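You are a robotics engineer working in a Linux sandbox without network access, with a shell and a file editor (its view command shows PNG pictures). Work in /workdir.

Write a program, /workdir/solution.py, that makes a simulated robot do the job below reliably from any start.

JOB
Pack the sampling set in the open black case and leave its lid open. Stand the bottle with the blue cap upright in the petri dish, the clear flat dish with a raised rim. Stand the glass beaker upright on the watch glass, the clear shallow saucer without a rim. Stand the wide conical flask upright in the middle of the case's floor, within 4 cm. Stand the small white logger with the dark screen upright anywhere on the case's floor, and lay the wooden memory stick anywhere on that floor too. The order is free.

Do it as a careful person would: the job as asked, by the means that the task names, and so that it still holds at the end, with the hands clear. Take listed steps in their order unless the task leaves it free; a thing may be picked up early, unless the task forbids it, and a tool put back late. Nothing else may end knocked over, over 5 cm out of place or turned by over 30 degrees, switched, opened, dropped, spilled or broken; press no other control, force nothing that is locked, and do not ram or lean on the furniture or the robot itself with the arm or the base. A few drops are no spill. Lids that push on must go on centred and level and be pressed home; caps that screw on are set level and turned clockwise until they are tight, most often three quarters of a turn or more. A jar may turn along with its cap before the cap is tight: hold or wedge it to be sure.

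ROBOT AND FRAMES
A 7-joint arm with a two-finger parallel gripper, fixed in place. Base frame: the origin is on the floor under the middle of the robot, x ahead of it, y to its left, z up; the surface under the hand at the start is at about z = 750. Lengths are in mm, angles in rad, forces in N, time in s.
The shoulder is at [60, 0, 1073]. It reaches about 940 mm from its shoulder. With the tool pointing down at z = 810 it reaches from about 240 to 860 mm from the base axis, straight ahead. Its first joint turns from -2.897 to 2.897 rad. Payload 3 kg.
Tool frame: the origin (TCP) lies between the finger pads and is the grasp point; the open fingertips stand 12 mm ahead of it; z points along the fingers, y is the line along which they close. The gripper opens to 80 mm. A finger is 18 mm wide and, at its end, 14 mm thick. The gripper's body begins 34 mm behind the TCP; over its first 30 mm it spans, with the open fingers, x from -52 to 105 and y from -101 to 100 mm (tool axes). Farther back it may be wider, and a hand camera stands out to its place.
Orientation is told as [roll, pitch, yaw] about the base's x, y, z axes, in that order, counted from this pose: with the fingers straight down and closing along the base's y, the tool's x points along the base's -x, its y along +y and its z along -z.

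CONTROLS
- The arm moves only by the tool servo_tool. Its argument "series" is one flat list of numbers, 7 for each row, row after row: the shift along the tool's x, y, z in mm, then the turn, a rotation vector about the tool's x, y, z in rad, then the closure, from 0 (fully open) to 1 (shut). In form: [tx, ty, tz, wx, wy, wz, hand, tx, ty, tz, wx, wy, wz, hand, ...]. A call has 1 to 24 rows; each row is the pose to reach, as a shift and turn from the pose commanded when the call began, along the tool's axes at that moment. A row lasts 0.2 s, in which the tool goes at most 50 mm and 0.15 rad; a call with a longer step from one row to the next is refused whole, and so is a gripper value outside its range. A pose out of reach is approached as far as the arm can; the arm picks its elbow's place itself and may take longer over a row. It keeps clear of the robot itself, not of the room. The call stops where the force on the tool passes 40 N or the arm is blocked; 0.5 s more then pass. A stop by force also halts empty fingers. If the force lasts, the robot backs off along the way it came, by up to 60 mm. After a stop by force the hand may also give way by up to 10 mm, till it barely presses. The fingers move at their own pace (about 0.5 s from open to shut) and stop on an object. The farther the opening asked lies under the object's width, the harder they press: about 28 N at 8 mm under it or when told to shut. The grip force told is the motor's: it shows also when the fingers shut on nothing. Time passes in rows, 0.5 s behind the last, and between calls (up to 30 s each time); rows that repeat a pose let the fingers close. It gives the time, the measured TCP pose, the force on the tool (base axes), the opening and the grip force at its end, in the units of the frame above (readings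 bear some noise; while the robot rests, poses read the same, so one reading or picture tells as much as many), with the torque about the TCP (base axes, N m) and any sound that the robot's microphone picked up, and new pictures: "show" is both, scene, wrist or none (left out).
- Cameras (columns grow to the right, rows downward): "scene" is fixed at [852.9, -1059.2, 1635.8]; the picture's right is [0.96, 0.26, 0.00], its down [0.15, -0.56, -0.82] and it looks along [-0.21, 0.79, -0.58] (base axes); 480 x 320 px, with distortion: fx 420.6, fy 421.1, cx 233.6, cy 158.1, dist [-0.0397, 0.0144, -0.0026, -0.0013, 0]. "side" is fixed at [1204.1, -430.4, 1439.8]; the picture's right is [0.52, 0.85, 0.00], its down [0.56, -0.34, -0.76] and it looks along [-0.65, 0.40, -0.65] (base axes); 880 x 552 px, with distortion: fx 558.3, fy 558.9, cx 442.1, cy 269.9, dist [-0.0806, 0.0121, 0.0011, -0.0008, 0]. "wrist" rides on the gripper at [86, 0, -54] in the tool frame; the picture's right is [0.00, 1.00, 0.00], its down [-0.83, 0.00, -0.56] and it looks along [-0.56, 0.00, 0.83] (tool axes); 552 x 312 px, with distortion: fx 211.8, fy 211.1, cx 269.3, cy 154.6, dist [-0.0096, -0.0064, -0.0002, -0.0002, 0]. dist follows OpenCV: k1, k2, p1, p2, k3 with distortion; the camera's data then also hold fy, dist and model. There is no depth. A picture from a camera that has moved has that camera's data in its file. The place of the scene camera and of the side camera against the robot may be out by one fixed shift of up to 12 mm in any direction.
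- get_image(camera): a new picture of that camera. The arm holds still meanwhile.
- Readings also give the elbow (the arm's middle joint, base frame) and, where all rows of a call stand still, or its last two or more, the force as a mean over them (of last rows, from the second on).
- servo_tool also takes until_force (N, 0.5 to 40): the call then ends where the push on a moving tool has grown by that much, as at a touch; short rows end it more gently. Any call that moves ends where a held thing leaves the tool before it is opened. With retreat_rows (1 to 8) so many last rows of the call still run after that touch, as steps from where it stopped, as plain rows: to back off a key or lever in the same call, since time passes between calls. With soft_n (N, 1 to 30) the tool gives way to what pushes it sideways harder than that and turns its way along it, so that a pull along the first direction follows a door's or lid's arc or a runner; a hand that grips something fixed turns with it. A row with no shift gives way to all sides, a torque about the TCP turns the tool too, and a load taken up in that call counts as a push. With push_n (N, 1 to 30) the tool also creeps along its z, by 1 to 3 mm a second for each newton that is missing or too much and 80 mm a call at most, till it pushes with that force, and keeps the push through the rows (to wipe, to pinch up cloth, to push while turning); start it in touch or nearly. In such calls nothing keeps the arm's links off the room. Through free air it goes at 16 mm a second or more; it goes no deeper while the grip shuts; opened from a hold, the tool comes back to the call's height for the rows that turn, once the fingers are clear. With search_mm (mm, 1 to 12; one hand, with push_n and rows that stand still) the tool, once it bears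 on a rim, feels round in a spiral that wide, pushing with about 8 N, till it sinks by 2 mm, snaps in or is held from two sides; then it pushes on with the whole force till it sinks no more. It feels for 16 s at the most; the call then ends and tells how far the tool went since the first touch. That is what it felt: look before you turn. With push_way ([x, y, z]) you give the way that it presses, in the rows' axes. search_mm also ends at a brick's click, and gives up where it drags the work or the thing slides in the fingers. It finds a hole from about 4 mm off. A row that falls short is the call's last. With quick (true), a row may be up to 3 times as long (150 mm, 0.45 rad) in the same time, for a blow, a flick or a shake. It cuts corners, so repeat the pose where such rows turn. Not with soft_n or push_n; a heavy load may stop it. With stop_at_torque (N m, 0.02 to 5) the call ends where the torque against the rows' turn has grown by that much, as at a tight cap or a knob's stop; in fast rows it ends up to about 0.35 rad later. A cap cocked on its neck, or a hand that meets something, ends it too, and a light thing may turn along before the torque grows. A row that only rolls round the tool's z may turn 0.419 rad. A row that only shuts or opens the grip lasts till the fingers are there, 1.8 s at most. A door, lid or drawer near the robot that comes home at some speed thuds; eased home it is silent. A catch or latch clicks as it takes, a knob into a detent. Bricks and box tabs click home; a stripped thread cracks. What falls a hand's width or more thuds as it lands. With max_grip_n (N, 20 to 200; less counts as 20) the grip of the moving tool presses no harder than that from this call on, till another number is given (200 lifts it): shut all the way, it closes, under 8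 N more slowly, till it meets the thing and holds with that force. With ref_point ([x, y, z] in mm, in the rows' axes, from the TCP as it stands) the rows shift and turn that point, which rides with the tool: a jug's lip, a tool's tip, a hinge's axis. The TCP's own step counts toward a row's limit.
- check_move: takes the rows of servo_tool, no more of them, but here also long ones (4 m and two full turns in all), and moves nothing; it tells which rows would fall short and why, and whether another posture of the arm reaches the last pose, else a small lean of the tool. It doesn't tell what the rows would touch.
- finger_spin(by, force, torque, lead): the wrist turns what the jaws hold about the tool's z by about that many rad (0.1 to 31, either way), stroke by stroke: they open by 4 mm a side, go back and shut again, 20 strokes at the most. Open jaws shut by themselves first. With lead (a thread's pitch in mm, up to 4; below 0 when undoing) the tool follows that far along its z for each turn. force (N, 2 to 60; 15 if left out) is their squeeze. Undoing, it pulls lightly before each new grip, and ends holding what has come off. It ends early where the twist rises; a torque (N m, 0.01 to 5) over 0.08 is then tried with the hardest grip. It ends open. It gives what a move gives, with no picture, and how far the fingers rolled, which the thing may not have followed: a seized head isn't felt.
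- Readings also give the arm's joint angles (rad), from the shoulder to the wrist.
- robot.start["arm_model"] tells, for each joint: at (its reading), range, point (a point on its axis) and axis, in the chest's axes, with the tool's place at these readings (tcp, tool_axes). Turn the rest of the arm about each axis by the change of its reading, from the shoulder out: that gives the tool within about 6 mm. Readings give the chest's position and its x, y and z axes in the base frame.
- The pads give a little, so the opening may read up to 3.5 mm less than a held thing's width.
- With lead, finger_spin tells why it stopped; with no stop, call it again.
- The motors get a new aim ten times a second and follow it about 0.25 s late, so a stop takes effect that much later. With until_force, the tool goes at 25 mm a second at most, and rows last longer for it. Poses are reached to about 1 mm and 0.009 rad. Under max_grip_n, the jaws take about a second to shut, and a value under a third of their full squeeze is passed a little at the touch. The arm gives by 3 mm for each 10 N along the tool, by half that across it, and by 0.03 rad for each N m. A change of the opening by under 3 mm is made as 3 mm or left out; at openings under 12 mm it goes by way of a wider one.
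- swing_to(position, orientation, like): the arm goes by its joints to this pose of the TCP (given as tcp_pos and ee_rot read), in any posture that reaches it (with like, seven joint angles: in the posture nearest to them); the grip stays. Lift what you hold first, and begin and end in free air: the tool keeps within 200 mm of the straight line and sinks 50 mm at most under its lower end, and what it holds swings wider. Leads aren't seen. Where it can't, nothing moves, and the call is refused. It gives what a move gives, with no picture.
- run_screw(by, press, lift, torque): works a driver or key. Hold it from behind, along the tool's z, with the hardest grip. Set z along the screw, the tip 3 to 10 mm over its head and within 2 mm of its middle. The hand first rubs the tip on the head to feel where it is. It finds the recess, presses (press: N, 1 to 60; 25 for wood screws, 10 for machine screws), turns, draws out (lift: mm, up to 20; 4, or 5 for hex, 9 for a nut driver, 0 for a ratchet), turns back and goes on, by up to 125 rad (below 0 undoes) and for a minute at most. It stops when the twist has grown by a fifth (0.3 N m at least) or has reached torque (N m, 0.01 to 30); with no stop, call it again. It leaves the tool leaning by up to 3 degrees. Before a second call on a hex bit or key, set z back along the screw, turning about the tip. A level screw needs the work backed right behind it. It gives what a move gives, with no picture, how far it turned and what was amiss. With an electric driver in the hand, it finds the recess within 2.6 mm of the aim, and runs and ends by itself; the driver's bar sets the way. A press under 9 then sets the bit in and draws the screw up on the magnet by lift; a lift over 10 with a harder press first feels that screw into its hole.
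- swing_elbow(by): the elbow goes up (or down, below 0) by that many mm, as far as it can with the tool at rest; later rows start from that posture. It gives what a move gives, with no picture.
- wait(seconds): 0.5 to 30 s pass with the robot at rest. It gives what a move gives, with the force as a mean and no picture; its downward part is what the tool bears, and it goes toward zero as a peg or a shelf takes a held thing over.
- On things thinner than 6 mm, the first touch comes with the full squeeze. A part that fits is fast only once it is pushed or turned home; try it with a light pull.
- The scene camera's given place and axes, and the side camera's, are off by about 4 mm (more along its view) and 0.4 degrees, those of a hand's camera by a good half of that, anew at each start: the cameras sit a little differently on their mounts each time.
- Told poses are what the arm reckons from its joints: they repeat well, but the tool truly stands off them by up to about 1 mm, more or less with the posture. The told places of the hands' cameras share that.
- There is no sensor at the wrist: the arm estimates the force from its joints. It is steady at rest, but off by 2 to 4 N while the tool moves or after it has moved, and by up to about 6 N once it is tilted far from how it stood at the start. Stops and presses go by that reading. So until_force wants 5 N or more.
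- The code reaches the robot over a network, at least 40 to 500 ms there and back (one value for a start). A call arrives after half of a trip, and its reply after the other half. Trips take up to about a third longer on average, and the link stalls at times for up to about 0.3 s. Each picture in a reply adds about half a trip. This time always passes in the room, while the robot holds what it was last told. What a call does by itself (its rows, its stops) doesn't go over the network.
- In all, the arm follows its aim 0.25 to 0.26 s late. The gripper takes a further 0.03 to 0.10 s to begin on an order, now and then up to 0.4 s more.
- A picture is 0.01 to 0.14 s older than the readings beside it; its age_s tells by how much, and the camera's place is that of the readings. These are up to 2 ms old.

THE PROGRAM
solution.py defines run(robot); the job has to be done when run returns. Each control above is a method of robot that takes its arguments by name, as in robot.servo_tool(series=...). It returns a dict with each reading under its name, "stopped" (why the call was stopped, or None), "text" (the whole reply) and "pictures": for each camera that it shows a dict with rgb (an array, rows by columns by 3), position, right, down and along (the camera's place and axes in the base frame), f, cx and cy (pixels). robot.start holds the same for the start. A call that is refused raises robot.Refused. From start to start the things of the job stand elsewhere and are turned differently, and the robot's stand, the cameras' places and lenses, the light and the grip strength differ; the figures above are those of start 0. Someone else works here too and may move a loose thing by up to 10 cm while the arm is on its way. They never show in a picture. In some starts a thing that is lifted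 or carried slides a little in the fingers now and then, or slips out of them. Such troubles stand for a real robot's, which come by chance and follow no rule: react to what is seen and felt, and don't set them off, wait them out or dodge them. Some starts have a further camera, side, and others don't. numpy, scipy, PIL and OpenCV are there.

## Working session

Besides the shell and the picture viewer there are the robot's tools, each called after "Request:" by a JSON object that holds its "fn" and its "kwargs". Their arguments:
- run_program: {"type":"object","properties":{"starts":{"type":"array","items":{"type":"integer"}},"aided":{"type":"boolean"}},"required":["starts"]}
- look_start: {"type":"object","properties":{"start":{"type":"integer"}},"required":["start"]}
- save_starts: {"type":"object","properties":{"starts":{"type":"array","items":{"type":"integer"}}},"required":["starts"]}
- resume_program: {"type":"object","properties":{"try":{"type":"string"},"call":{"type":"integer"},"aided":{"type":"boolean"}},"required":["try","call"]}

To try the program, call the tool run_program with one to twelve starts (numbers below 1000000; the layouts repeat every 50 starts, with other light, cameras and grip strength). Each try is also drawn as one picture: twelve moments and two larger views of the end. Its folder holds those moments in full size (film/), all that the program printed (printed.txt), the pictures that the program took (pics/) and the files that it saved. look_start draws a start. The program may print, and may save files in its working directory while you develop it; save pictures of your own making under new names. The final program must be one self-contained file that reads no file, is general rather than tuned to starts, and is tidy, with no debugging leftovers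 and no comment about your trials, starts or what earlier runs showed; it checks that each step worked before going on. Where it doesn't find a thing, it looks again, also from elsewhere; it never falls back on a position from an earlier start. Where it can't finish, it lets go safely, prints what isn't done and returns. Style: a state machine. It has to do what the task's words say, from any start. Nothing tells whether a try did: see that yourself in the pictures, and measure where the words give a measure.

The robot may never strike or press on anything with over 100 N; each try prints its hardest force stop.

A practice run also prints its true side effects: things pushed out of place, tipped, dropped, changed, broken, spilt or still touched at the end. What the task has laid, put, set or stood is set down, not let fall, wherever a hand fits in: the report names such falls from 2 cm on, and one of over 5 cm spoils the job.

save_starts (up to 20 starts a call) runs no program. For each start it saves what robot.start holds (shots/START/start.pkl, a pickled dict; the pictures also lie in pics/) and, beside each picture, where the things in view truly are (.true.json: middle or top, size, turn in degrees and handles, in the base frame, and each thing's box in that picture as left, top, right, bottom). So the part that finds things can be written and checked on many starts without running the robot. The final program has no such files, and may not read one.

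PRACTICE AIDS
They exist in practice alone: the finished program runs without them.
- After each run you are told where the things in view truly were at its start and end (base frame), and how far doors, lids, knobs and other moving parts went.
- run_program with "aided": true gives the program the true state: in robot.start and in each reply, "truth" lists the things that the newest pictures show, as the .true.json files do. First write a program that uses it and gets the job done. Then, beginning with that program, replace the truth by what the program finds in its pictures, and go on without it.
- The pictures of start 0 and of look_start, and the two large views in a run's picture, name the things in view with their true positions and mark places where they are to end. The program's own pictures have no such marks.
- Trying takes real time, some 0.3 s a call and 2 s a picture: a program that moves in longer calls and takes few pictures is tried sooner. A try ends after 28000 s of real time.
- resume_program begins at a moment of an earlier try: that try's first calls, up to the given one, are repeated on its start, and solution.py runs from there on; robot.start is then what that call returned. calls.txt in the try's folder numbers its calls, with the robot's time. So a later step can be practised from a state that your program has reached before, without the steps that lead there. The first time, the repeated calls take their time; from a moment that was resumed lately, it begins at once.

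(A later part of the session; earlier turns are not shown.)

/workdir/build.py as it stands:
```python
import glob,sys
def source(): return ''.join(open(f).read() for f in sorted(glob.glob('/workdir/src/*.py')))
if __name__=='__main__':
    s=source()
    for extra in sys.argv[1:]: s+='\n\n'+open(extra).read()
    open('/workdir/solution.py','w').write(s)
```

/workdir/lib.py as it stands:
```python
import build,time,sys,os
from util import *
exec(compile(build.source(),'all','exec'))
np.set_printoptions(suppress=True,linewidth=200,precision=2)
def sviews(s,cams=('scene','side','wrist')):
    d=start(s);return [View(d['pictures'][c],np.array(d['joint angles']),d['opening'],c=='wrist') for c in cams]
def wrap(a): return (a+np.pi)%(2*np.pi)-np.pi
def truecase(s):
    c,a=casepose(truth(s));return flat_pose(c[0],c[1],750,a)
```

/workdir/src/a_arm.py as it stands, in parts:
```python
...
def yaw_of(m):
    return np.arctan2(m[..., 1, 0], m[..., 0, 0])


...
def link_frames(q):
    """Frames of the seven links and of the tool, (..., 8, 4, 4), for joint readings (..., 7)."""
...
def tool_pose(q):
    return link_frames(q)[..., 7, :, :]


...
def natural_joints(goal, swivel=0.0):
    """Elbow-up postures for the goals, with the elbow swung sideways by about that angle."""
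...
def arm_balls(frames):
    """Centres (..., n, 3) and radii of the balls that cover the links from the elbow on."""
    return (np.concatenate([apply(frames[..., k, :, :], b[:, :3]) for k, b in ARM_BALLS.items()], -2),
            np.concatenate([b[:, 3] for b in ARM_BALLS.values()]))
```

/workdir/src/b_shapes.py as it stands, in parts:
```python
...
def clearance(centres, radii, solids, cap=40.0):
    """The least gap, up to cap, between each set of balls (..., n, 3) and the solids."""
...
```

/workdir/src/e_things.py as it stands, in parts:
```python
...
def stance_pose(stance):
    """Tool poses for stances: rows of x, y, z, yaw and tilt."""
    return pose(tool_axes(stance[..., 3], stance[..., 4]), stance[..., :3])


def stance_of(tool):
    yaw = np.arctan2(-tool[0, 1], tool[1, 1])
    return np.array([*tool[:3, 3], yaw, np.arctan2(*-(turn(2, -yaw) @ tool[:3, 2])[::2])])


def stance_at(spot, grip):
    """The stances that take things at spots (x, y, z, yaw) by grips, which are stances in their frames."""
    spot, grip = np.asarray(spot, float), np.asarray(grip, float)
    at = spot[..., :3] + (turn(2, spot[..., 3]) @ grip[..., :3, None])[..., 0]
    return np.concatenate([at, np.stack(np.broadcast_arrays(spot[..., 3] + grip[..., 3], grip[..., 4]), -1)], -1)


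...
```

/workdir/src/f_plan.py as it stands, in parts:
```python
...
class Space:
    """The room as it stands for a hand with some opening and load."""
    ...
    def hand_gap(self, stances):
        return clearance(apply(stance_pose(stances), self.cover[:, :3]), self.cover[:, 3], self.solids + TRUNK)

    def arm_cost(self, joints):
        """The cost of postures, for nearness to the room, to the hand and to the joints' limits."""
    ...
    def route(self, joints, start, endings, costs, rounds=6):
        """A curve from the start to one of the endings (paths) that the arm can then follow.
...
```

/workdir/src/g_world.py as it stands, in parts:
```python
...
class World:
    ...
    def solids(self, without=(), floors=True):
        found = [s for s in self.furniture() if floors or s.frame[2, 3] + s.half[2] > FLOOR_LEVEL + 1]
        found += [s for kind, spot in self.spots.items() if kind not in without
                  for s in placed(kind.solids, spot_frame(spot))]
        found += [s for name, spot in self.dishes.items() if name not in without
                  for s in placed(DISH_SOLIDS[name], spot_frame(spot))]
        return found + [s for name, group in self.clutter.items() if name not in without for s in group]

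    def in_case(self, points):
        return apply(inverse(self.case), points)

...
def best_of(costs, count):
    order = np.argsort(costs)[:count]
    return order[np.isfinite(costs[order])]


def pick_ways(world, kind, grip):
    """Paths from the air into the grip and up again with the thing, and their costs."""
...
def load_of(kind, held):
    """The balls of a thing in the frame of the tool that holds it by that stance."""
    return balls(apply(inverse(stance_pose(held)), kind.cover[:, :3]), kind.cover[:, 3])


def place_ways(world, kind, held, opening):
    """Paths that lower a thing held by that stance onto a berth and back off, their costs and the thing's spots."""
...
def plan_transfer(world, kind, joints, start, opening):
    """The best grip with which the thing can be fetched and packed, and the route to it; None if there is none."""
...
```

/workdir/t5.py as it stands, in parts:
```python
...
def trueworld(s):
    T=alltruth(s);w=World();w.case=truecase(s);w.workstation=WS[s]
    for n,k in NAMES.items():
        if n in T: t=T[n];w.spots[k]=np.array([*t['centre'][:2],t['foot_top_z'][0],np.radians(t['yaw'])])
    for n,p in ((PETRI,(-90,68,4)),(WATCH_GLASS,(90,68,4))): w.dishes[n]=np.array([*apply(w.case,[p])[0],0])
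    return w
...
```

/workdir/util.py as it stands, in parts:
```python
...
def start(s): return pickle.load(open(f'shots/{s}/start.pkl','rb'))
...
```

```bash
cd /workdir && cat > t6.py <<'EOF'
from t5 import *
for s in range(50):
    w=trueworld(s)
    for k in (BOTTLE,BEAKER,FLASK):
        p=w.in_case(w.spots[k][None,:3])[0]
        if p[1]>120 and abs(p[0])<230 and p[1]<330:
            r=[(round(np.degrees(g.stances[0,4])),np.isfinite(pick_ways(w,k,g)[1]).sum()) for g in k.grips]
            print(s,k.name,p[:2].round(),w.spots[k][:2],round(np.degrees(yaw_of(w.case))),[(a,int(b)) for a,b in r if b])
for s in (48,16,6,44,29,55):
    w=trueworld(s);d=start(s);q=np.array(d['joint angles']);f=link_frames(q);c,r=arm_balls(f);st=stance_of(tool_pose(q))
    print(s,st,[(i,round(float(clearance(c[None],r,[x])[0])),round(float(Space([x],80).hand_gap(st[None])[0]))) for i,x in enumerate(w.solids()) if min(clearance(c[None],r,[x])[0],Space([x],80).hand_gap(st[None])[0])<30],w.workstation[:2,3],np.degrees(yaw_of(w.workstation)))
w=trueworld(15);print(w.spots[LOGGER],np.hypot(*w.spots[LOGGER][:2]),w.case)
for g in LOGGER.grips: print(g.width,round(np.degrees(g.stances[0,4])),pick_ways(w,LOGGER,g)[1])
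EOF
python t6.py
```

```text
1 bottle [ 36. 201.] [398.  90.] 95 [(-45, 4), (-30, 2), (-20, 3), (45, 1)]
1 beaker [177. 268.] [319. 225.] 95 [(-38, 4), (-30, 3), (-22, 5), (-15, 7), (-8, 9), (0, 14), (8, 11), (15, 10), (22, 8), (30, 7), (38, 7)]
2 bottle [-25. 233.] [371. 141.] 99 [(-60, 2), (-45, 3), (-30, 5), (-20, 1), (-10, 1), (0, 4), (20, 1), (30, 8), (45, 5), (60, 2)]
2 beaker [ 88. 228.] [358. 253.] 99 [(-15, 2), (-8, 2), (15, 1), (22, 3), (30, 4), (38, 4)]
5 bottle [ 47. 311.] [358. 135.] 99 [(-60, 5), (-45, 3), (-30, 10), (-20, 11), (-10, 11), (10, 14), (20, 15), (30, 15), (45, 8), (60, 7)]
5 beaker [190. 281.] [366. 281.] 99 [(-38, 2), (-30, 4), (-22, 6), (-15, 12), (-8, 14), (0, 14), (8, 14), (15, 13), (22, 10), (30, 8), (38, 6)]
11 bottle [-127.  264.] [ 324. -177.] 45 [(-60, 5), (-45, 2), (-30, 6), (-10, 1), (10, 5), (20, 1), (30, 6), (45, 5), (60, 5)]
11 beaker [ 77. 278.] [459. -23.] 45 [(-38, 6), (-30, 5), (-22, 8), (-15, 11), (-8, 13), (0, 13), (8, 14), (15, 11), (22, 9), (30, 7), (38, 7)]
12 bottle [222. 178.] [387. 137.] 175 [(-60, 7), (-45, 7), (-30, 6), (-20, 10), (-10, 6), (0, 10), (10, 5), (20, 8), (30, 11), (45, 11), (60, 7)]
17 bottle [-70. 228.] [414.  76.] 91 [(-60, 3), (-45, 5), (-30, 2), (-20, 7), (-10, 4), (0, 3), (20, 1), (30, 4), (45, 8), (60, 4)]
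17 beaker [105. 289.] [350. 250.] 91 [(-38, 2), (-30, 4), (-22, 7), (-15, 12), (-8, 14), (0, 14), (8, 13), (15, 12), (22, 9), (30, 8), (38, 5)]
19 bottle [141. 285.] [445. -78.] 45 [(-60, 8), (-45, 5), (-30, 6), (-20, 11), (-10, 19), (0, 21), (10, 23), (20, 16), (30, 13), (45, 14), (60, 13)]
20 flask [157. 317.] [ 461. -111.] -177 [(-60, 14), (-45, 13), (-30, 15), (-15, 20), (0, 21), (15, 23), (30, 18), (45, 14), (60, 14)]
21 flask [123. 237.] [ 339. -349.] 138 [(-60, 10), (-45, 10), (-30, 7), (30, 7), (45, 10), (60, 10)]
25 bottle [ -2. 244.] [447. 133.] 93 [(-60, 6), (-45, 4), (-30, 4), (-20, 8), (-10, 7), (0, 4), (10, 1), (20, 8), (30, 8), (45, 9), (60, 9)]
25 beaker [119. 322.] [363. 250.] 93 [(-38, 7), (-30, 10), (-22, 10), (-15, 10), (-8, 11), (0, 12), (8, 13), (15, 14), (22, 14), (30, 13), (38, 11)]
27 flask [201. 316.] [ 198. -460.] 140 [(-60, 16), (-45, 15), (-30, 18), (-15, 21), (0, 22), (15, 23), (30, 20), (45, 17), (60, 16)]
28 flask [  3. 319.] [ 373. -460.] 125 [(-60, 12), (-45, 15), (-30, 17), (-15, 21), (0, 22), (15, 24), (30, 17), (45, 15), (60, 12)]
29 bottle [-165.  233.] [ 303. -228.] 38 [(-60, 6), (-45, 4), (-30, 6), (-20, 2), (-10, 1), (0, 10), (10, 1), (20, 2), (30, 7), (45, 5), (60, 6)]
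29 beaker [ 33. 310.] [411. -45.] 38 [(-38, 3), (-30, 4), (-22, 8), (-15, 13), (-8, 13), (0, 14), (8, 11), (15, 14), (22, 10), (30, 7), (38, 6)]
33 bottle [-206.  260.] [ 285. -217.] 26 [(-60, 6), (-45, 4), (-30, 8), (-20, 3), (-10, 5), (10, 10), (20, 4), (30, 10), (45, 6), (60, 8)]
33 beaker [-83. 261.] [ 395. -162.] 26 [(-38, 1), (-30, 2), (-22, 2), (-15, 1), (-8, 4), (0, 6), (8, 6), (15, 4), (22, 5), (30, 3), (38, 1)]
35 flask [  2. 250.] [562. -26.] 171 [(-60, 11), (-45, 10), (-30, 8), (30, 8), (45, 11), (60, 11)]
36 bottle [-88. 192.] [ 407. -161.] 44 [(-60, 4), (-45, 2), (-20, 2), (60, 4)]
36 beaker [ 69. 232.] [491. -23.] 44 [(-38, 2), (-30, 2), (-22, 1), (-15, 4), (-8, 3), (0, 2), (8, 1), (15, 2), (22, 3), (30, 4), (38, 3)]
41 flask [135. 206.] [518.  42.] 179 [(-60, 8), (-45, 8), (-30, 5), (-15, 5), (45, 8), (60, 8)]
43 bottle [ 34. 272.] [410. -30.] 43 [(-60, 2), (-45, 4), (-30, 7), (-20, 9), (-10, 9), (0, 21), (10, 15), (20, 12), (30, 13), (45, 12), (60, 6)]
43 beaker [139. 304.] [465.  65.] 43 [(-38, 5), (-30, 4), (-22, 5), (-15, 6), (-8, 7), (0, 9), (8, 12), (15, 13), (22, 13), (30, 8), (38, 7)]
45 bottle [-75. 295.] [345. 141.] 95 [(-60, 5), (-45, 3), (-30, 7), (-20, 7), (-10, 9), (10, 12), (20, 12), (30, 9), (45, 7), (60, 6)]
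45 beaker [123. 235.] [387. 343.] 95 [(-38, 2), (-30, 1), (-22, 2), (-15, 2), (-8, 3), (0, 2), (8, 1), (15, 4), (22, 5), (30, 5), (38, 5)]
46 bottle [180. 254.] [382. -31.] 145 [(-60, 6), (-45, 5), (-30, 10), (-20, 4), (-10, 3), (10, 8), (20, 4), (30, 9), (45, 7), (60, 6)]
46 flask [-48. 290.] [ 548. -191.] 145 [(-60, 11), (-45, 13), (-30, 14), (-15, 19), (0, 22), (15, 20), (30, 14), (45, 14), (60, 11)]
49 bottle [140. 259.] [433. -50.] 50 [(-60, 9), (-45, 5), (-30, 3), (-20, 8), (-10, 8), (0, 12), (10, 11), (20, 12), (30, 11), (45, 12), (60, 10)]
49 flask [-158.  303.] [ 207. -250.] 50 [(-60, 8), (-45, 5), (-30, 9), (-15, 7), (15, 7), (30, 10), (45, 6), (60, 8)]
48 [ 155.57  380.07 1116.97   -0.      0.  ] [(3, 40, -9)] [410. 632.] 0.0
16 [ 431.61  229.44 1050.85   -0.      0.  ] [(3, 3, 40)] [701.45 192.33] -45.0
6 [ 198.19  335.38 1071.01    0.     -0.  ] [(3, 19, 26)] [410. 532.] 0.0
44 [ 439.02  205.65 1045.68   -0.     -0.  ] [(3, 12, 40)] [701.45 192.33] -45.0
29 [ 433.54 -315.97 1040.24    0.     -0.  ] [(16, 40, 14), (17, 40, 14)] [666.09 227.69] -45.0
55 [ 125.6   311.82 1130.19   -0.     -0.  ] [(3, 40, 17)] [360. 582.] 0.0
[969.   17.  846.    2.2] 969.1491113342673 [[  -1.      0.02    0.    612.  ]
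 [  -0.02   -1.      0.   -275.  ]
 [   0.      0.      1.    750.  ]
 [   0.      0.      0.      1.  ]]
28 -72 [inf inf]
28 -62 [inf inf]
28 -52 [inf inf]
28 -42 [inf inf]
28 -30 [inf inf]
28 -15 [inf inf]
28 0 [inf inf]
28 15 [inf inf]
28 30 [inf inf]
28 42 [inf inf]
28 52 [inf inf]
28 62 [inf inf]
28 72 [inf inf]
68 -72 [ inf 2.68]
68 -62 [inf 2.6]
68 -52 [ inf 2.91]
68 -42 [inf inf]
68 -30 [inf inf]
68 -15 [inf inf]
68 0 [inf inf]
68 15 [inf inf]
68 30 [inf inf]
68 42 [inf inf]
68 52 [2.91  inf]
68 62 [2.6 inf]
68 72 [2.68  inf]
```

```bash
cd /workdir && cat > t6.py <<'EOF'
from t5 import *
for s,K in ((1,BOTTLE),(17,BOTTLE),(36,BOTTLE),(15,LOGGER)):
    w=trueworld(s);d=start(s);q=np.array(d['joint angles']);st=stance_of(tool_pose(q))
    for k in KINDS:
        if k is K: break
        grip,held,curve,total,onward,way,spot=plan_transfer(w,k,q,st,80)
        q=onward[2];st=way[-1];w.spots[k]=spot;w.packed.add(k)
    print(s,q,st)
    for g in K.grips:
        paths,cost=pick_ways(w,K,g)
        if not np.isfinite(cost).any(): continue
        pl=place_ways(w,K,g.stances[np.argmin(cost)],g.opening)[1]
        keep=best_of(cost,12)
        there=Space(w.solids(),80).route(q,st,paths[keep],cost[keep]);onward=None
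        if there is not None and len(pl):
            curve,index,posture=there;held, lifted = g.stances[keep[index]], paths[keep[index], -1]
            ways,costs,spots=place_ways(w,K,held,g.opening)
            L=Space(w.solids(without=[K]),g.width,load_of(K,held));onward=L.route(posture,lifted,ways,costs)
            ex=(posture,lifted,L.hand_gap(lifted[None]),ways[0,0])
        else: ex=()
        print('  ',round(np.degrees(g.stances[0,4])),cost.min().round(1),pl[:3],there is not None,onward is not None,*ex)
EOF
python t6.py
```

```text
1 [ 0.02  0.42  0.22  1.93  0.12  1.29 -2.78] [557.42 150.09 902.43   2.97  -0.52]
   -45 1.9 [0.91 1.02 1.19] False False
   -30 3.3 [0.65 0.72 0.84] False False
   -20 2.8 [0.79 0.88 1.04] False False
   45 5.6 [0.67 0.68 0.68] False False
17 [ 0.63  0.67 -0.22  1.5   0.08  1.5  -3.29] [599.3  255.54 902.43   3.68  -0.52]
   -60 2.4 [0.62 0.7  0.76] False False
   -45 1.7 [0.62 0.71 0.76] False False
   -30 1.4 [0.62 0.7  0.76] False False
   -20 1.6 [0.84 0.98 1.09] False False
   -10 2.0 [] True False
   0 2.8 [] True False
   20 4.2 [] False False
   30 1.9 [1.39 1.65 1.88] True False [ 0.22 -0.25  0.05  2.88 -1.1   0.5  -1.08] [414.    76.   905.     2.34   0.52] [12.98] [586.83  59.04 953.5    5.52   0.52]
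   45 1.8 [0.67 0.68 0.68] True False [-0.08 -0.25  0.5   2.87 -1.33  0.63 -0.74] [414.    76.   905.     2.34   0.79] [22.51] [586.83  59.04 953.5    6.3    0.79]
   60 2.0 [0.59 0.69 0.69] True False [-0.04 -0.15  0.62  2.85 -1.48  0.94 -0.48] [414.    76.   905.     2.34   1.05] [25.] [586.83  59.04 953.5    6.3    1.05]
36 [-0.77  0.62  0.39  1.7   0.3   1.29 -2.36] [ 630.19 -165.39  898.2     1.82   -0.66]
   -60 2.3 [0.61 0.7  0.73] True False [-1.3  -1.65  2.01  2.82  1.34  0.61  0.79] [ 407.   -161.    905.      4.85   -1.05] [11.18] [ 499.53 -260.42  953.5     2.34   -1.05]
   -45 2.0 [0.61 0.7  0.73] False False
   -20 3.9 [0.97 1.13 1.17] True False [-1.56 -0.88  1.51  2.82  1.42  0.6  -0.36] [ 407.   -161.    905.     -0.91   -0.35] [1.65] [ 499.53 -260.42  953.5     2.08   -0.35]
   60 2.4 [0.59 0.68 0.69] False False
15 [-0.69  0.8   0.36  1.55 -0.12  0.97 -2.19] [ 694.88 -238.6   832.48    1.85   -0.21]
   -72 2.7 [] True False
   -62 2.6 [] True False
   -52 2.9 [1.25 1.34 1.37] True True [-0.21  1.28  0.45  0.72  0.4   0.54 -1.13] [969.    17.   926.     0.63  -0.91] [24.5] [ 515.46 -244.68  876.5     0.02   -0.91]
   52 2.9 [1.07 1.08 1.1 ] False False
   62 2.6 [1.14 1.17 1.18] False False
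   72 2.7 [1.36 1.44 1.46] False False
```

```bash
cd /workdir && cat > t6.py <<'EOF'
from t5 import *
print([(j['at'],j['range']) for j in start(0)['arm_model']['joints']] if 'joints' in start(0)['arm_model'] else start(0)['arm_model'])
for s,K in ((1,BOTTLE),(36,BOTTLE)):
    w=trueworld(s)
    sp=Space(w.solids(without=[K]),76)
    for g in K.grips:
        st=stance_at(w.spots[K],g.stances);gap=Space(w.solids(without=[K],floors=False),76).hand_gap(st)
        for i in np.flatnonzero(gap>3):
            o=[]
            for sw in (-1.2,-.6,0,.6,1.2):
                q,ok=natural_joints(stance_pose(st[i:i+1]),sw);c=sp.arm_cost(q)
                if ok[0] and np.isfinite(c[0]): o.append((round(c[0],1),q[0].round(1).tolist()))
            if o: print(s,np.degrees(st[i,3:]).round(),gap[i].round(),len(o),min(o))
EOF
python t6.py
```

```text
{'at': [-0.08273, -0.34418, -0.0185, 2.53614, -0.00681, 0.94911, -0.09617], 'range': [[-2.86234, 2.86234], [-1.72788, 1.72788], [-2.86234, 2.86234], [0.10472, 3.03687], [-2.86234, 2.86234], [-0.57596, 3.12414], [-3.64774, 2.07694]], 'point': [[60.0, 0.0, 0.0], [60.0, 0.0, 0.0], [-46.2, 8.8, 297.5], [31.0, 0.9, 325.3], [389.6, -34.2, 168.9], [389.6, -34.2, 168.9], [477.2, -42.6, 61.9]], 'axis': [[0.0, 0.0, 1.0], [0.0826, 0.9966, 0.0], [-0.3362, 0.0279, 0.9414], [0.1, 0.995, 0.0063], [0.8094, -0.0777, -0.5821], [0.096, 0.9954, 0.0007], [0.0004, 0.0006, -1.0]], 'slides': [False, False, False, False, False, False, False], 'tcp': [477.2, -42.5, -38.1], 'tool_axes': [[-1.0, 0.0, -0.0004], [0.0, 1.0, 0.0006], [0.0004, 0.0006, -1.0]]}
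1 [316. -60.] 4.0 5 (np.float64(0.9), [0.7, -0.0, -0.1, 2.9, -1.5, 1.0, -3.5])
1 [331. -60.] 24.0 2 (np.float64(1.4), [-0.7, -0.3, 1.3, 2.9, -1.8, 0.6, -3.4])
1 [406. -60.] 17.0 1 (np.float64(1.8), [1.3, -0.5, -1.4, 2.9, 2.2, 0.5, -3.2])
1 [346. -45.] 35.0 2 (np.float64(0.6), [-0.7, -0.4, 1.1, 2.8, -2.4, 0.2, -3.2])
1 [361. -45.] 40.0 1 (np.float64(0.9), [0.3, -0.2, -0.1, 2.9, -2.7, 0.4, -3.4])
1 [391. -45.] 30.0 3 (np.float64(1.1), [0.8, -0.2, -0.6, 2.9, 2.7, 0.3, -3.0])
1 [406. -45.] 8.0 2 (np.float64(2.0), [0.1, -0.2, 0.1, 2.9, 2.1, 0.5, -2.6])
1 [346. -30.] 24.0 2 (np.float64(1.9), [-1.0, -0.3, 1.2, 2.8, -2.2, -0.1, -3.6])
1 [361. -30.] 26.0 2 (np.float64(2.0), [-0.5, -0.1, 0.7, 2.7, -2.6, 0.0, -3.6])
1 [391. -30.] 20.0 2 (np.float64(1.0), [-0.6, -0.3, 1.1, 2.9, 2.0, 0.3, -2.0])
1 [346. -20.] 14.0 2 (np.float64(1.0), [1.3, -0.5, -1.2, 2.9, -1.5, 0.5, 1.7])
1 [361. -20.] 15.0 2 (np.float64(1.0), [1.2, -0.4, -1.2, 2.9, -1.6, 0.3, 1.4])
1 [376. -20.] 15.0 4 (np.float64(1.2), [-0.4, -0.2, 1.0, 2.9, 1.5, 0.1, -1.1])
1 [346. -10.] 5.0 3 (np.float64(2.3), [1.3, -0.5, -1.3, 2.9, -1.2, 0.5, 1.4])
1 [361. -10.] 6.0 2 (np.float64(2.0), [1.3, -0.5, -1.3, 2.9, -1.2, 0.5, 1.1])
1 [151.  45.] 4.0 3 (np.float64(0.8), [-0.7, -0.4, 1.2, 2.9, -1.8, 0.3, -0.4])
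1 [226.  45.] 6.0 2 (np.float64(2.0), [0.1, -0.2, 0.1, 2.9, 2.1, 0.5, 0.5])
1 [151.  60.] 24.0 2 (np.float64(1.4), [-0.7, -0.3, 1.3, 2.9, -1.8, 0.6, -0.2])
1 [226.  60.] 17.0 1 (np.float64(1.8), [1.3, -0.5, -1.4, 2.9, 2.2, 0.5, -0.1])
1 [496.  60.] 4.0 5 (np.float64(0.8), [-0.6, -0.1, 1.3, 2.9, -1.5, 0.9, -0.4])
36 [-52. -60.] 35.0 5 (np.float64(0.7), [-1.6, -0.3, 1.4, 2.9, -2.4, 0.6, -3.2])
36 [ -7. -60.] 12.0 4 (np.float64(0.8), [-2.4, 0.3, 1.8, 2.9, 2.7, 0.6, -3.3])
36 [  8. -60.] 5.0 5 (np.float64(0.7), [-2.5, 0.3, 1.8, 2.9, 2.2, 0.6, -3.0])
36 [278. -60.] 14.0 5 (np.float64(1.3), [-0.7, 0.0, 0.6, 2.8, -1.6, 1.0, -3.5])
36 [293. -60.] 24.0 5 (np.float64(0.7), [-1.5, -0.2, 1.3, 2.8, -1.9, 0.8, -3.4])
36 [-52. -45.] 34.0 1 (np.float64(0.5), [-1.6, -0.2, 1.2, 2.8, -2.4, 0.3, -3.4])
36 [-37. -45.] 33.0 2 (np.float64(0.9), [-0.4, -0.1, -0.1, 2.8, -2.7, 0.4, -3.4])
36 [ -7. -45.] 13.0 5 (np.float64(0.8), [-1.5, -0.2, 1.1, 2.8, 2.4, 0.5, -2.5])
36 [-52. -30.] 17.0 1 (np.float64(2.0), [-2.0, -0.3, 1.5, 2.6, -2.2, -0.1, -3.6])
36 [-37. -30.] 16.0 2 (np.float64(2.3), [-2.0, -0.1, 1.5, 2.6, -2.6, -0.0, -3.5])
36 [ -7. -30.] 5.0 4 (np.float64(1.3), [-1.4, -0.2, 1.2, 2.8, 2.0, 0.2, -2.1])
36 [-52. -20.] 6.0 4 (np.float64(0.7), [0.7, -0.3, -1.3, 2.8, -1.4, 0.4, 1.6])
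36 [-37. -20.] 6.0 3 (np.float64(0.8), [0.1, -0.1, -0.8, 2.8, -1.3, 0.1, 1.2])
36 [-22. -20.] 5.0 2 (np.float64(2.1), [-1.0, -0.1, 0.8, 2.9, 1.2, -0.0, -1.0])
36 [293. -20.] 5.0 5 (np.float64(0.7), [0.8, -0.3, -1.3, 2.8, -1.4, 0.5, 1.8])
36 [98. 60.] 14.0 5 (np.float64(0.5), [-1.3, 0.1, 1.2, 2.8, -1.6, 1.0, -0.4])
36 [113.  60.] 19.0 5 (np.float64(0.7), [-1.5, -0.2, 1.3, 2.8, -1.9, 0.8, -0.3])
36 [128.  60.] 19.0 5 (np.float64(0.7), [-1.6, -0.3, 1.4, 2.9, -2.4, 0.6, -0.0])
36 [173.  60.] 12.0 4 (np.float64(0.8), [-2.4, 0.3, 1.8, 2.9, 2.7, 0.6, -0.2])
36 [188.  60.] 5.0 5 (np.float64(0.7), [-2.5, 0.3, 1.8, 2.9, 2.2, 0.6, 0.1])
```

```bash
cd /workdir && mkdir -p x && cat > x/swing.py <<'EOF'
def run(robot):
    import time
    np.set_printoptions(suppress=True,precision=3,linewidth=200)
    def swing(q):
        T=tool_pose(np.array(q,float));t=time.time()
        e=Rotation.from_matrix(T[:3,:3]@TOOL_DOWN.T).as_euler('xyz')
        try:
            r=robot.swing_to(position=T[:3,3].tolist(),orientation=e.tolist(),like=list(map(float,q)))
            print(r['time'],round(time.time()-t,1),np.array(r['joint angles'])-q,np.array(r['tcp_pos'])-T[:3,3],r['stopped'],r['text'].split('\n')[0][:100]);return r
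        except robot.Refused as x: print('refused',x)
    q=np.array(robot.start['joint angles'])
    if abs(q[0]+0.082)<0.01:
        swing(np.array([-0.9,-0.5,-0.6,2.0,1.5,1.0,-2.0]))
    else:
        q=np.array([0,-0.5,0,2.2,0,1.4,0.]);swing(q)
        for d in (0.05,0.1,0.2,0.4,0.8):
            q[0]-=d;swing(q)
        for d in (0.2,0.4,0.8,1.6):
            q[6]-=d;swing(q)
        for d in (0.2,0.4,0.8,1.2):
            q[4]-=d;swing(q)
        for q in ([-1,-.5,0,2.9,-2.6,0.4,-3.4],[-1,-.5,0,3.0,-2.8,0.2,-3.6],[-1,-.5,0,3.0,-2.8,-0.3,-3.6],[-1,-.5,0,2.2,0,1.4,0],[-1.7,-.5,1.2,2.2,0,1.4,0],[-1.7,.3,1.2,1.2,0,1.4,0],[-1.7,.5,1.2,.5,0,1.4,0]): swing(np.array(q))
EOF
python build.py x/swing.py
```

```text
(no output)
```

Request:
{"fn": "run_program", "kwargs": {"starts": [0,3], "aided": true}}

```text
start 0: the program ran to its end; ended at 4 s after 1 calls; force stops 0; side effects: none; picture: runs/005_start0/film.png
truly, at the start (base frame, mm): wooden memory stick middle [790.0, 216.0, 851.0], turned 116.0 degrees; tool case top [682.0, -260.0, 754.0], turned -44.0 degrees; room logger middle [930.0, 62.0, 884.0], turned 145.0 degrees; water bottle middle [466.0, 16.0, 818.0], turned -41.0 degrees; petri dish middle [664.0, -149.0, 761.0], turned 46.0 degrees; lab beaker middle [499.0, -83.0, 797.0], turned 38.0 degrees; watch glass middle [793.0, -274.0, 760.0], turned 47.0 degrees; conical flask middle [417.0, -426.0, 822.0], turned 178.0 degrees; cap middle [466.0, 16.0, 879.0], turned -41.0 degrees; tool case lid middle [778.0, -160.0, 933.0], turned to 100.0 degrees (shut 0.0, open 100.0); space key middle [622.0, 120.0, 771.0], slid to -0.0 (shut 0.0, open 3.0); second alt key middle [673.0, 71.0, 771.0], slid to -0.0 (shut 0.0, open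 3.0); alt key middle [570.0, 169.0, 771.0], slid to -0.0 (shut 0.0, open 3.0); sys key middle [691.0, 54.0, 771.0], slid to -0.0 (shut 0.0, open 3.0); letter n key middle [647.0, 122.0, 771.0], slid to -0.0 (shut 0.0, open 3.0); letter b key middle [633.0, 135.0, 771.0], slid to -0.0 (shut 0.0, open 3.0)
truly, at the end (base frame, mm): wooden memory stick middle [790.0, 216.0, 851.0], turned 116.0 degrees; room logger middle [930.0, 62.0, 884.0], turned 145.0 degrees; water bottle middle [466.0, 16.0, 818.0], turned -41.0 degrees; petri dish middle [664.0, -149.0, 761.0], turned 46.0 degrees; lab beaker middle [499.0, -83.0, 797.0], turned 38.0 degrees; watch glass middle [793.0, -274.0, 760.0], turned 47.0 degrees; conical flask middle [417.0, -426.0, 822.0], turned 178.0 degrees
truly, parts that move: tool case lid turns from 0 (shut) to 100 (open) degrees: 100 at the start, 100 to 100 on the way, 100 at the end; space key slides from 0 (shut) to 3 (open) mm: -0 at the start, -0 to -0 on the way, -0 at the end; second alt key slides from 0 (shut) to 3 (open) mm: -0 at the start, -0 to -0 on the way, -0 at the end; alt key slides from 0 (shut) to 3 (open) mm: -0 at the start, -0 to -0 on the way, -0 at the end; sys key slides from 0 (shut) to 3 (open) mm: -0 at the start, -0 to -0 on the way, -0 at the end; letter n key slides from 0 (shut) to 3 (open) mm: -0 at the start, -0 to -0 on the way, -0 at the end; letter b key slides from 0 (shut) to 3 (open) mm: -0 at the start, -0 to -0 on the way, -0 at the end
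3.6 3.1 [ 0.033 -0.01  -0.021 -0.002 -0.013 -0.014  0.003] [-0.56  -0.537  0.03 ] None time: 3.6

start 3: the program ran to its end; ended at 44 s after 21 calls; force stops 0; side effects: none; picture: runs/005_start3/film.png
truly, at the start (base frame, mm): wooden memory stick middle [728.0, 195.0, 851.0], turned -56.0 degrees; tool case top [544.0, -233.0, 754.0], turned -135.0 degrees; room logger middle [912.0, 29.0, 884.0], turned 9.0 degrees; water bottle middle [344.0, -160.0, 818.0], turned -96.0 degrees; petri dish middle [656.0, -217.0, 761.0], turned -45.0 degrees; lab beaker middle [360.0, -7.0, 797.0], turned 82.0 degrees; watch glass middle [529.0, -345.0, 759.0], turned -45.0 degrees; conical flask middle [302.0, -404.0, 822.0], turned 56.0 degrees; cap middle [344.0, -160.0, 879.0], turned -96.0 degrees; tool case lid middle [642.0, -330.0, 933.0], turned to 100.0 degrees (shut 0.0, open 100.0); tool case middle [544.0, -233.0, 770.0], turned -135.0 degrees; small black box middle [686.0, -307.0, 792.0], turned -135.0 degrees; second alt key middle [603.0, 71.0, 771.0], slid to -0.0 (shut 0.0, open 3.0); sys key middle [620.0, 54.0, 771.0], slid to -0.0 (shut 0.0, open 3.0); menu key middle [637.0, 38.0, 771.0], slid to -0.0 (shut 0.0, open 3.0); second ctrl key middle [654.0, 21.0, 771.0], slid to -0.0 (shut 0.0, open 3.0)
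truly, at the end (base frame, mm): wooden memory stick middle [728.0, 195.0, 851.0], turned -56.0 degrees; tool case top [544.0, -233.0, 754.0], turned -135.0 degrees; room logger middle [912.0, 29.0, 884.0], turned 9.0 degrees; water bottle middle [344.0, -160.0, 818.0], turned -96.0 degrees; petri dish middle [656.0, -217.0, 761.0], turned -45.0 degrees; lab beaker middle [360.0, -7.0, 797.0], turned 82.0 degrees; watch glass middle [529.0, -345.0, 759.0], turned -45.0 degrees; conical flask middle [302.0, -404.0, 822.0], turned 56.0 degrees
truly, parts that move: tool case lid turns from 0 (shut) to 100 (open) degrees: 100 at the start, 100 to 100 on the way, 100 at the end; second alt key slides from 0 (shut) to 3 (open) mm: -0 at the start, -0 to -0 on the way, -0 at the end; sys key slides from 0 (shut) to 3 (open) mm: -0 at the start, -0 to -0 on the way, -0 at the end; menu key slides from 0 (shut) to 3 (open) mm: -0 at the start, -0 to -0 on the way, -0 at the end; second ctrl key slides from 0 (shut) to 3 (open) mm: -0 at the start, -0 to -0 on the way, -0 at the end
1.6 1.7 [-0.003 -0.001  0.003  0.001  0.002  0.    -0.002] [-0.162  0.2   -0.043] None time: 1.6
2.7 1.1 [ 0.024  0.001 -0.019 -0.001 -0.007  0.     0.003] [ 0.249  0.135 -0.043] None time: 2.7
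3.9 1.2 [ 0.009 -0.001 -0.007  0.001 -0.002  0.     0.   ] [-0.271 -0.1   -0.243] None time: 3.9
5.2 1.3 [ 0.011  0.001 -0.009 -0.001 -0.003  0.     0.002] [ 0.126  0.198 -0.343] None time: 5.2
6.9 2.0 [ 0.006  0.001 -0.005 -0.001 -0.005  0.     0.005] [-0.16  -0.604 -0.343] None time: 6.9
9.3 2.5 [-0.033  0.001  0.026 -0.003  0.012  0.003 -0.014] [-0.002 -0.026  0.057] None time: 9.3
10.6 1.4 [ 0.014  0.001 -0.012 -0.001 -0.003  0.001  0.005] [-0.002  0.074 -0.043] None time: 10.6
12.1 2.5 [-0.043 -0.001  0.035  0.001  0.017  0.    -0.016] [ 0.398 -0.026 -0.143] None time: 12.1
14.2 2.0 [ 0.068 -0.001 -0.054  0.001 -0.028  0.     0.023] [-0.202  0.074  0.157] None time: 14.2
17.4 3.2 [ 0.108 -0.003 -0.086 -0.001 -0.04   0.001  0.035] [-0.102  0.174 -0.143] None time: 17.4
18.7 1.9 [ 0.082  0.001 -0.066 -0.003 -0.029  0.008  0.028] [-0.466 -0.26  -0.48 ] None time: 18.7
20.2 1.6 [ 0.056  0.001 -0.042 -0.003 -0.02   0.014  0.015] [ 0.021  0.046 -0.185] None time: 20.2
22.4 2.3 [-0.009  0.001  0.005 -0.001  0.004 -0.002  0.003] [-0.182  0.159 -0.437] None time: 22.4
24.9 2.5 [-0.014  0.001  0.012 -0.001  0.006  0.     0.003] [ 0.282  0.016 -0.227] None time: 24.9
27.6 3.1 [-0.025  0.001  0.028 -0.003 -0.002 -0.007  0.014] [ 0.295  0.377 -0.418] None time: 27.6
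28.9 1.4 [-0.035 -0.004  0.058 -0.002 -0.031 -0.005  0.059] [-0.513  0.483  0.277] None time: 28.9
30.6 1.8 [-0.012 -0.001 -0.007  0.004  0.021  0.    -0.041] [-0.083 -0.413  0.193] None time: 30.6
36.5 5.6 [ 0.023 -0.001 -0.019 -0.001 -0.005  0.     0.01 ] [-0.009  0.046  0.357] None time: 36.5
39.4 2.8 [ 0.044  0.051 -0.025 -0.003 -0.047  0.003  0.042] [-0.091 -0.013  0.35 ] None time: 39.4
42.0 2.0 [ 0.038 -0.026 -0.069  0.001  0.045  0.    -0.017] [-0.08   0.038  0.1  ] None time: 42.0
44.3 2.8 [-0.014 -0.006  0.004  0.015  0.005 -0.007 -0.002] [-0.399 -0.525 -0.007] None time: 44.3
```

```bash
cd /workdir && ls runs/005_start0/film runs/005_start0; cat runs/005_start0/calls.txt; python -c "
import cv2;print(cv2.imread('runs/005_start0/film.png').shape)"
```

```text
runs/005_start0:
calls.txt
film
film.png
pics
printed.txt
solution.py

runs/005_start0/film:
00_0s.png
01_0s.png
02_0s.png
03_0s.png
04_0s.png
05_0s.png
06_4s.png
07_4s.png
08_4s.png
09_4s.png
10_4s.png
11_4s.png
1 3.6 s swing_to
(1000, 1280, 3)
```

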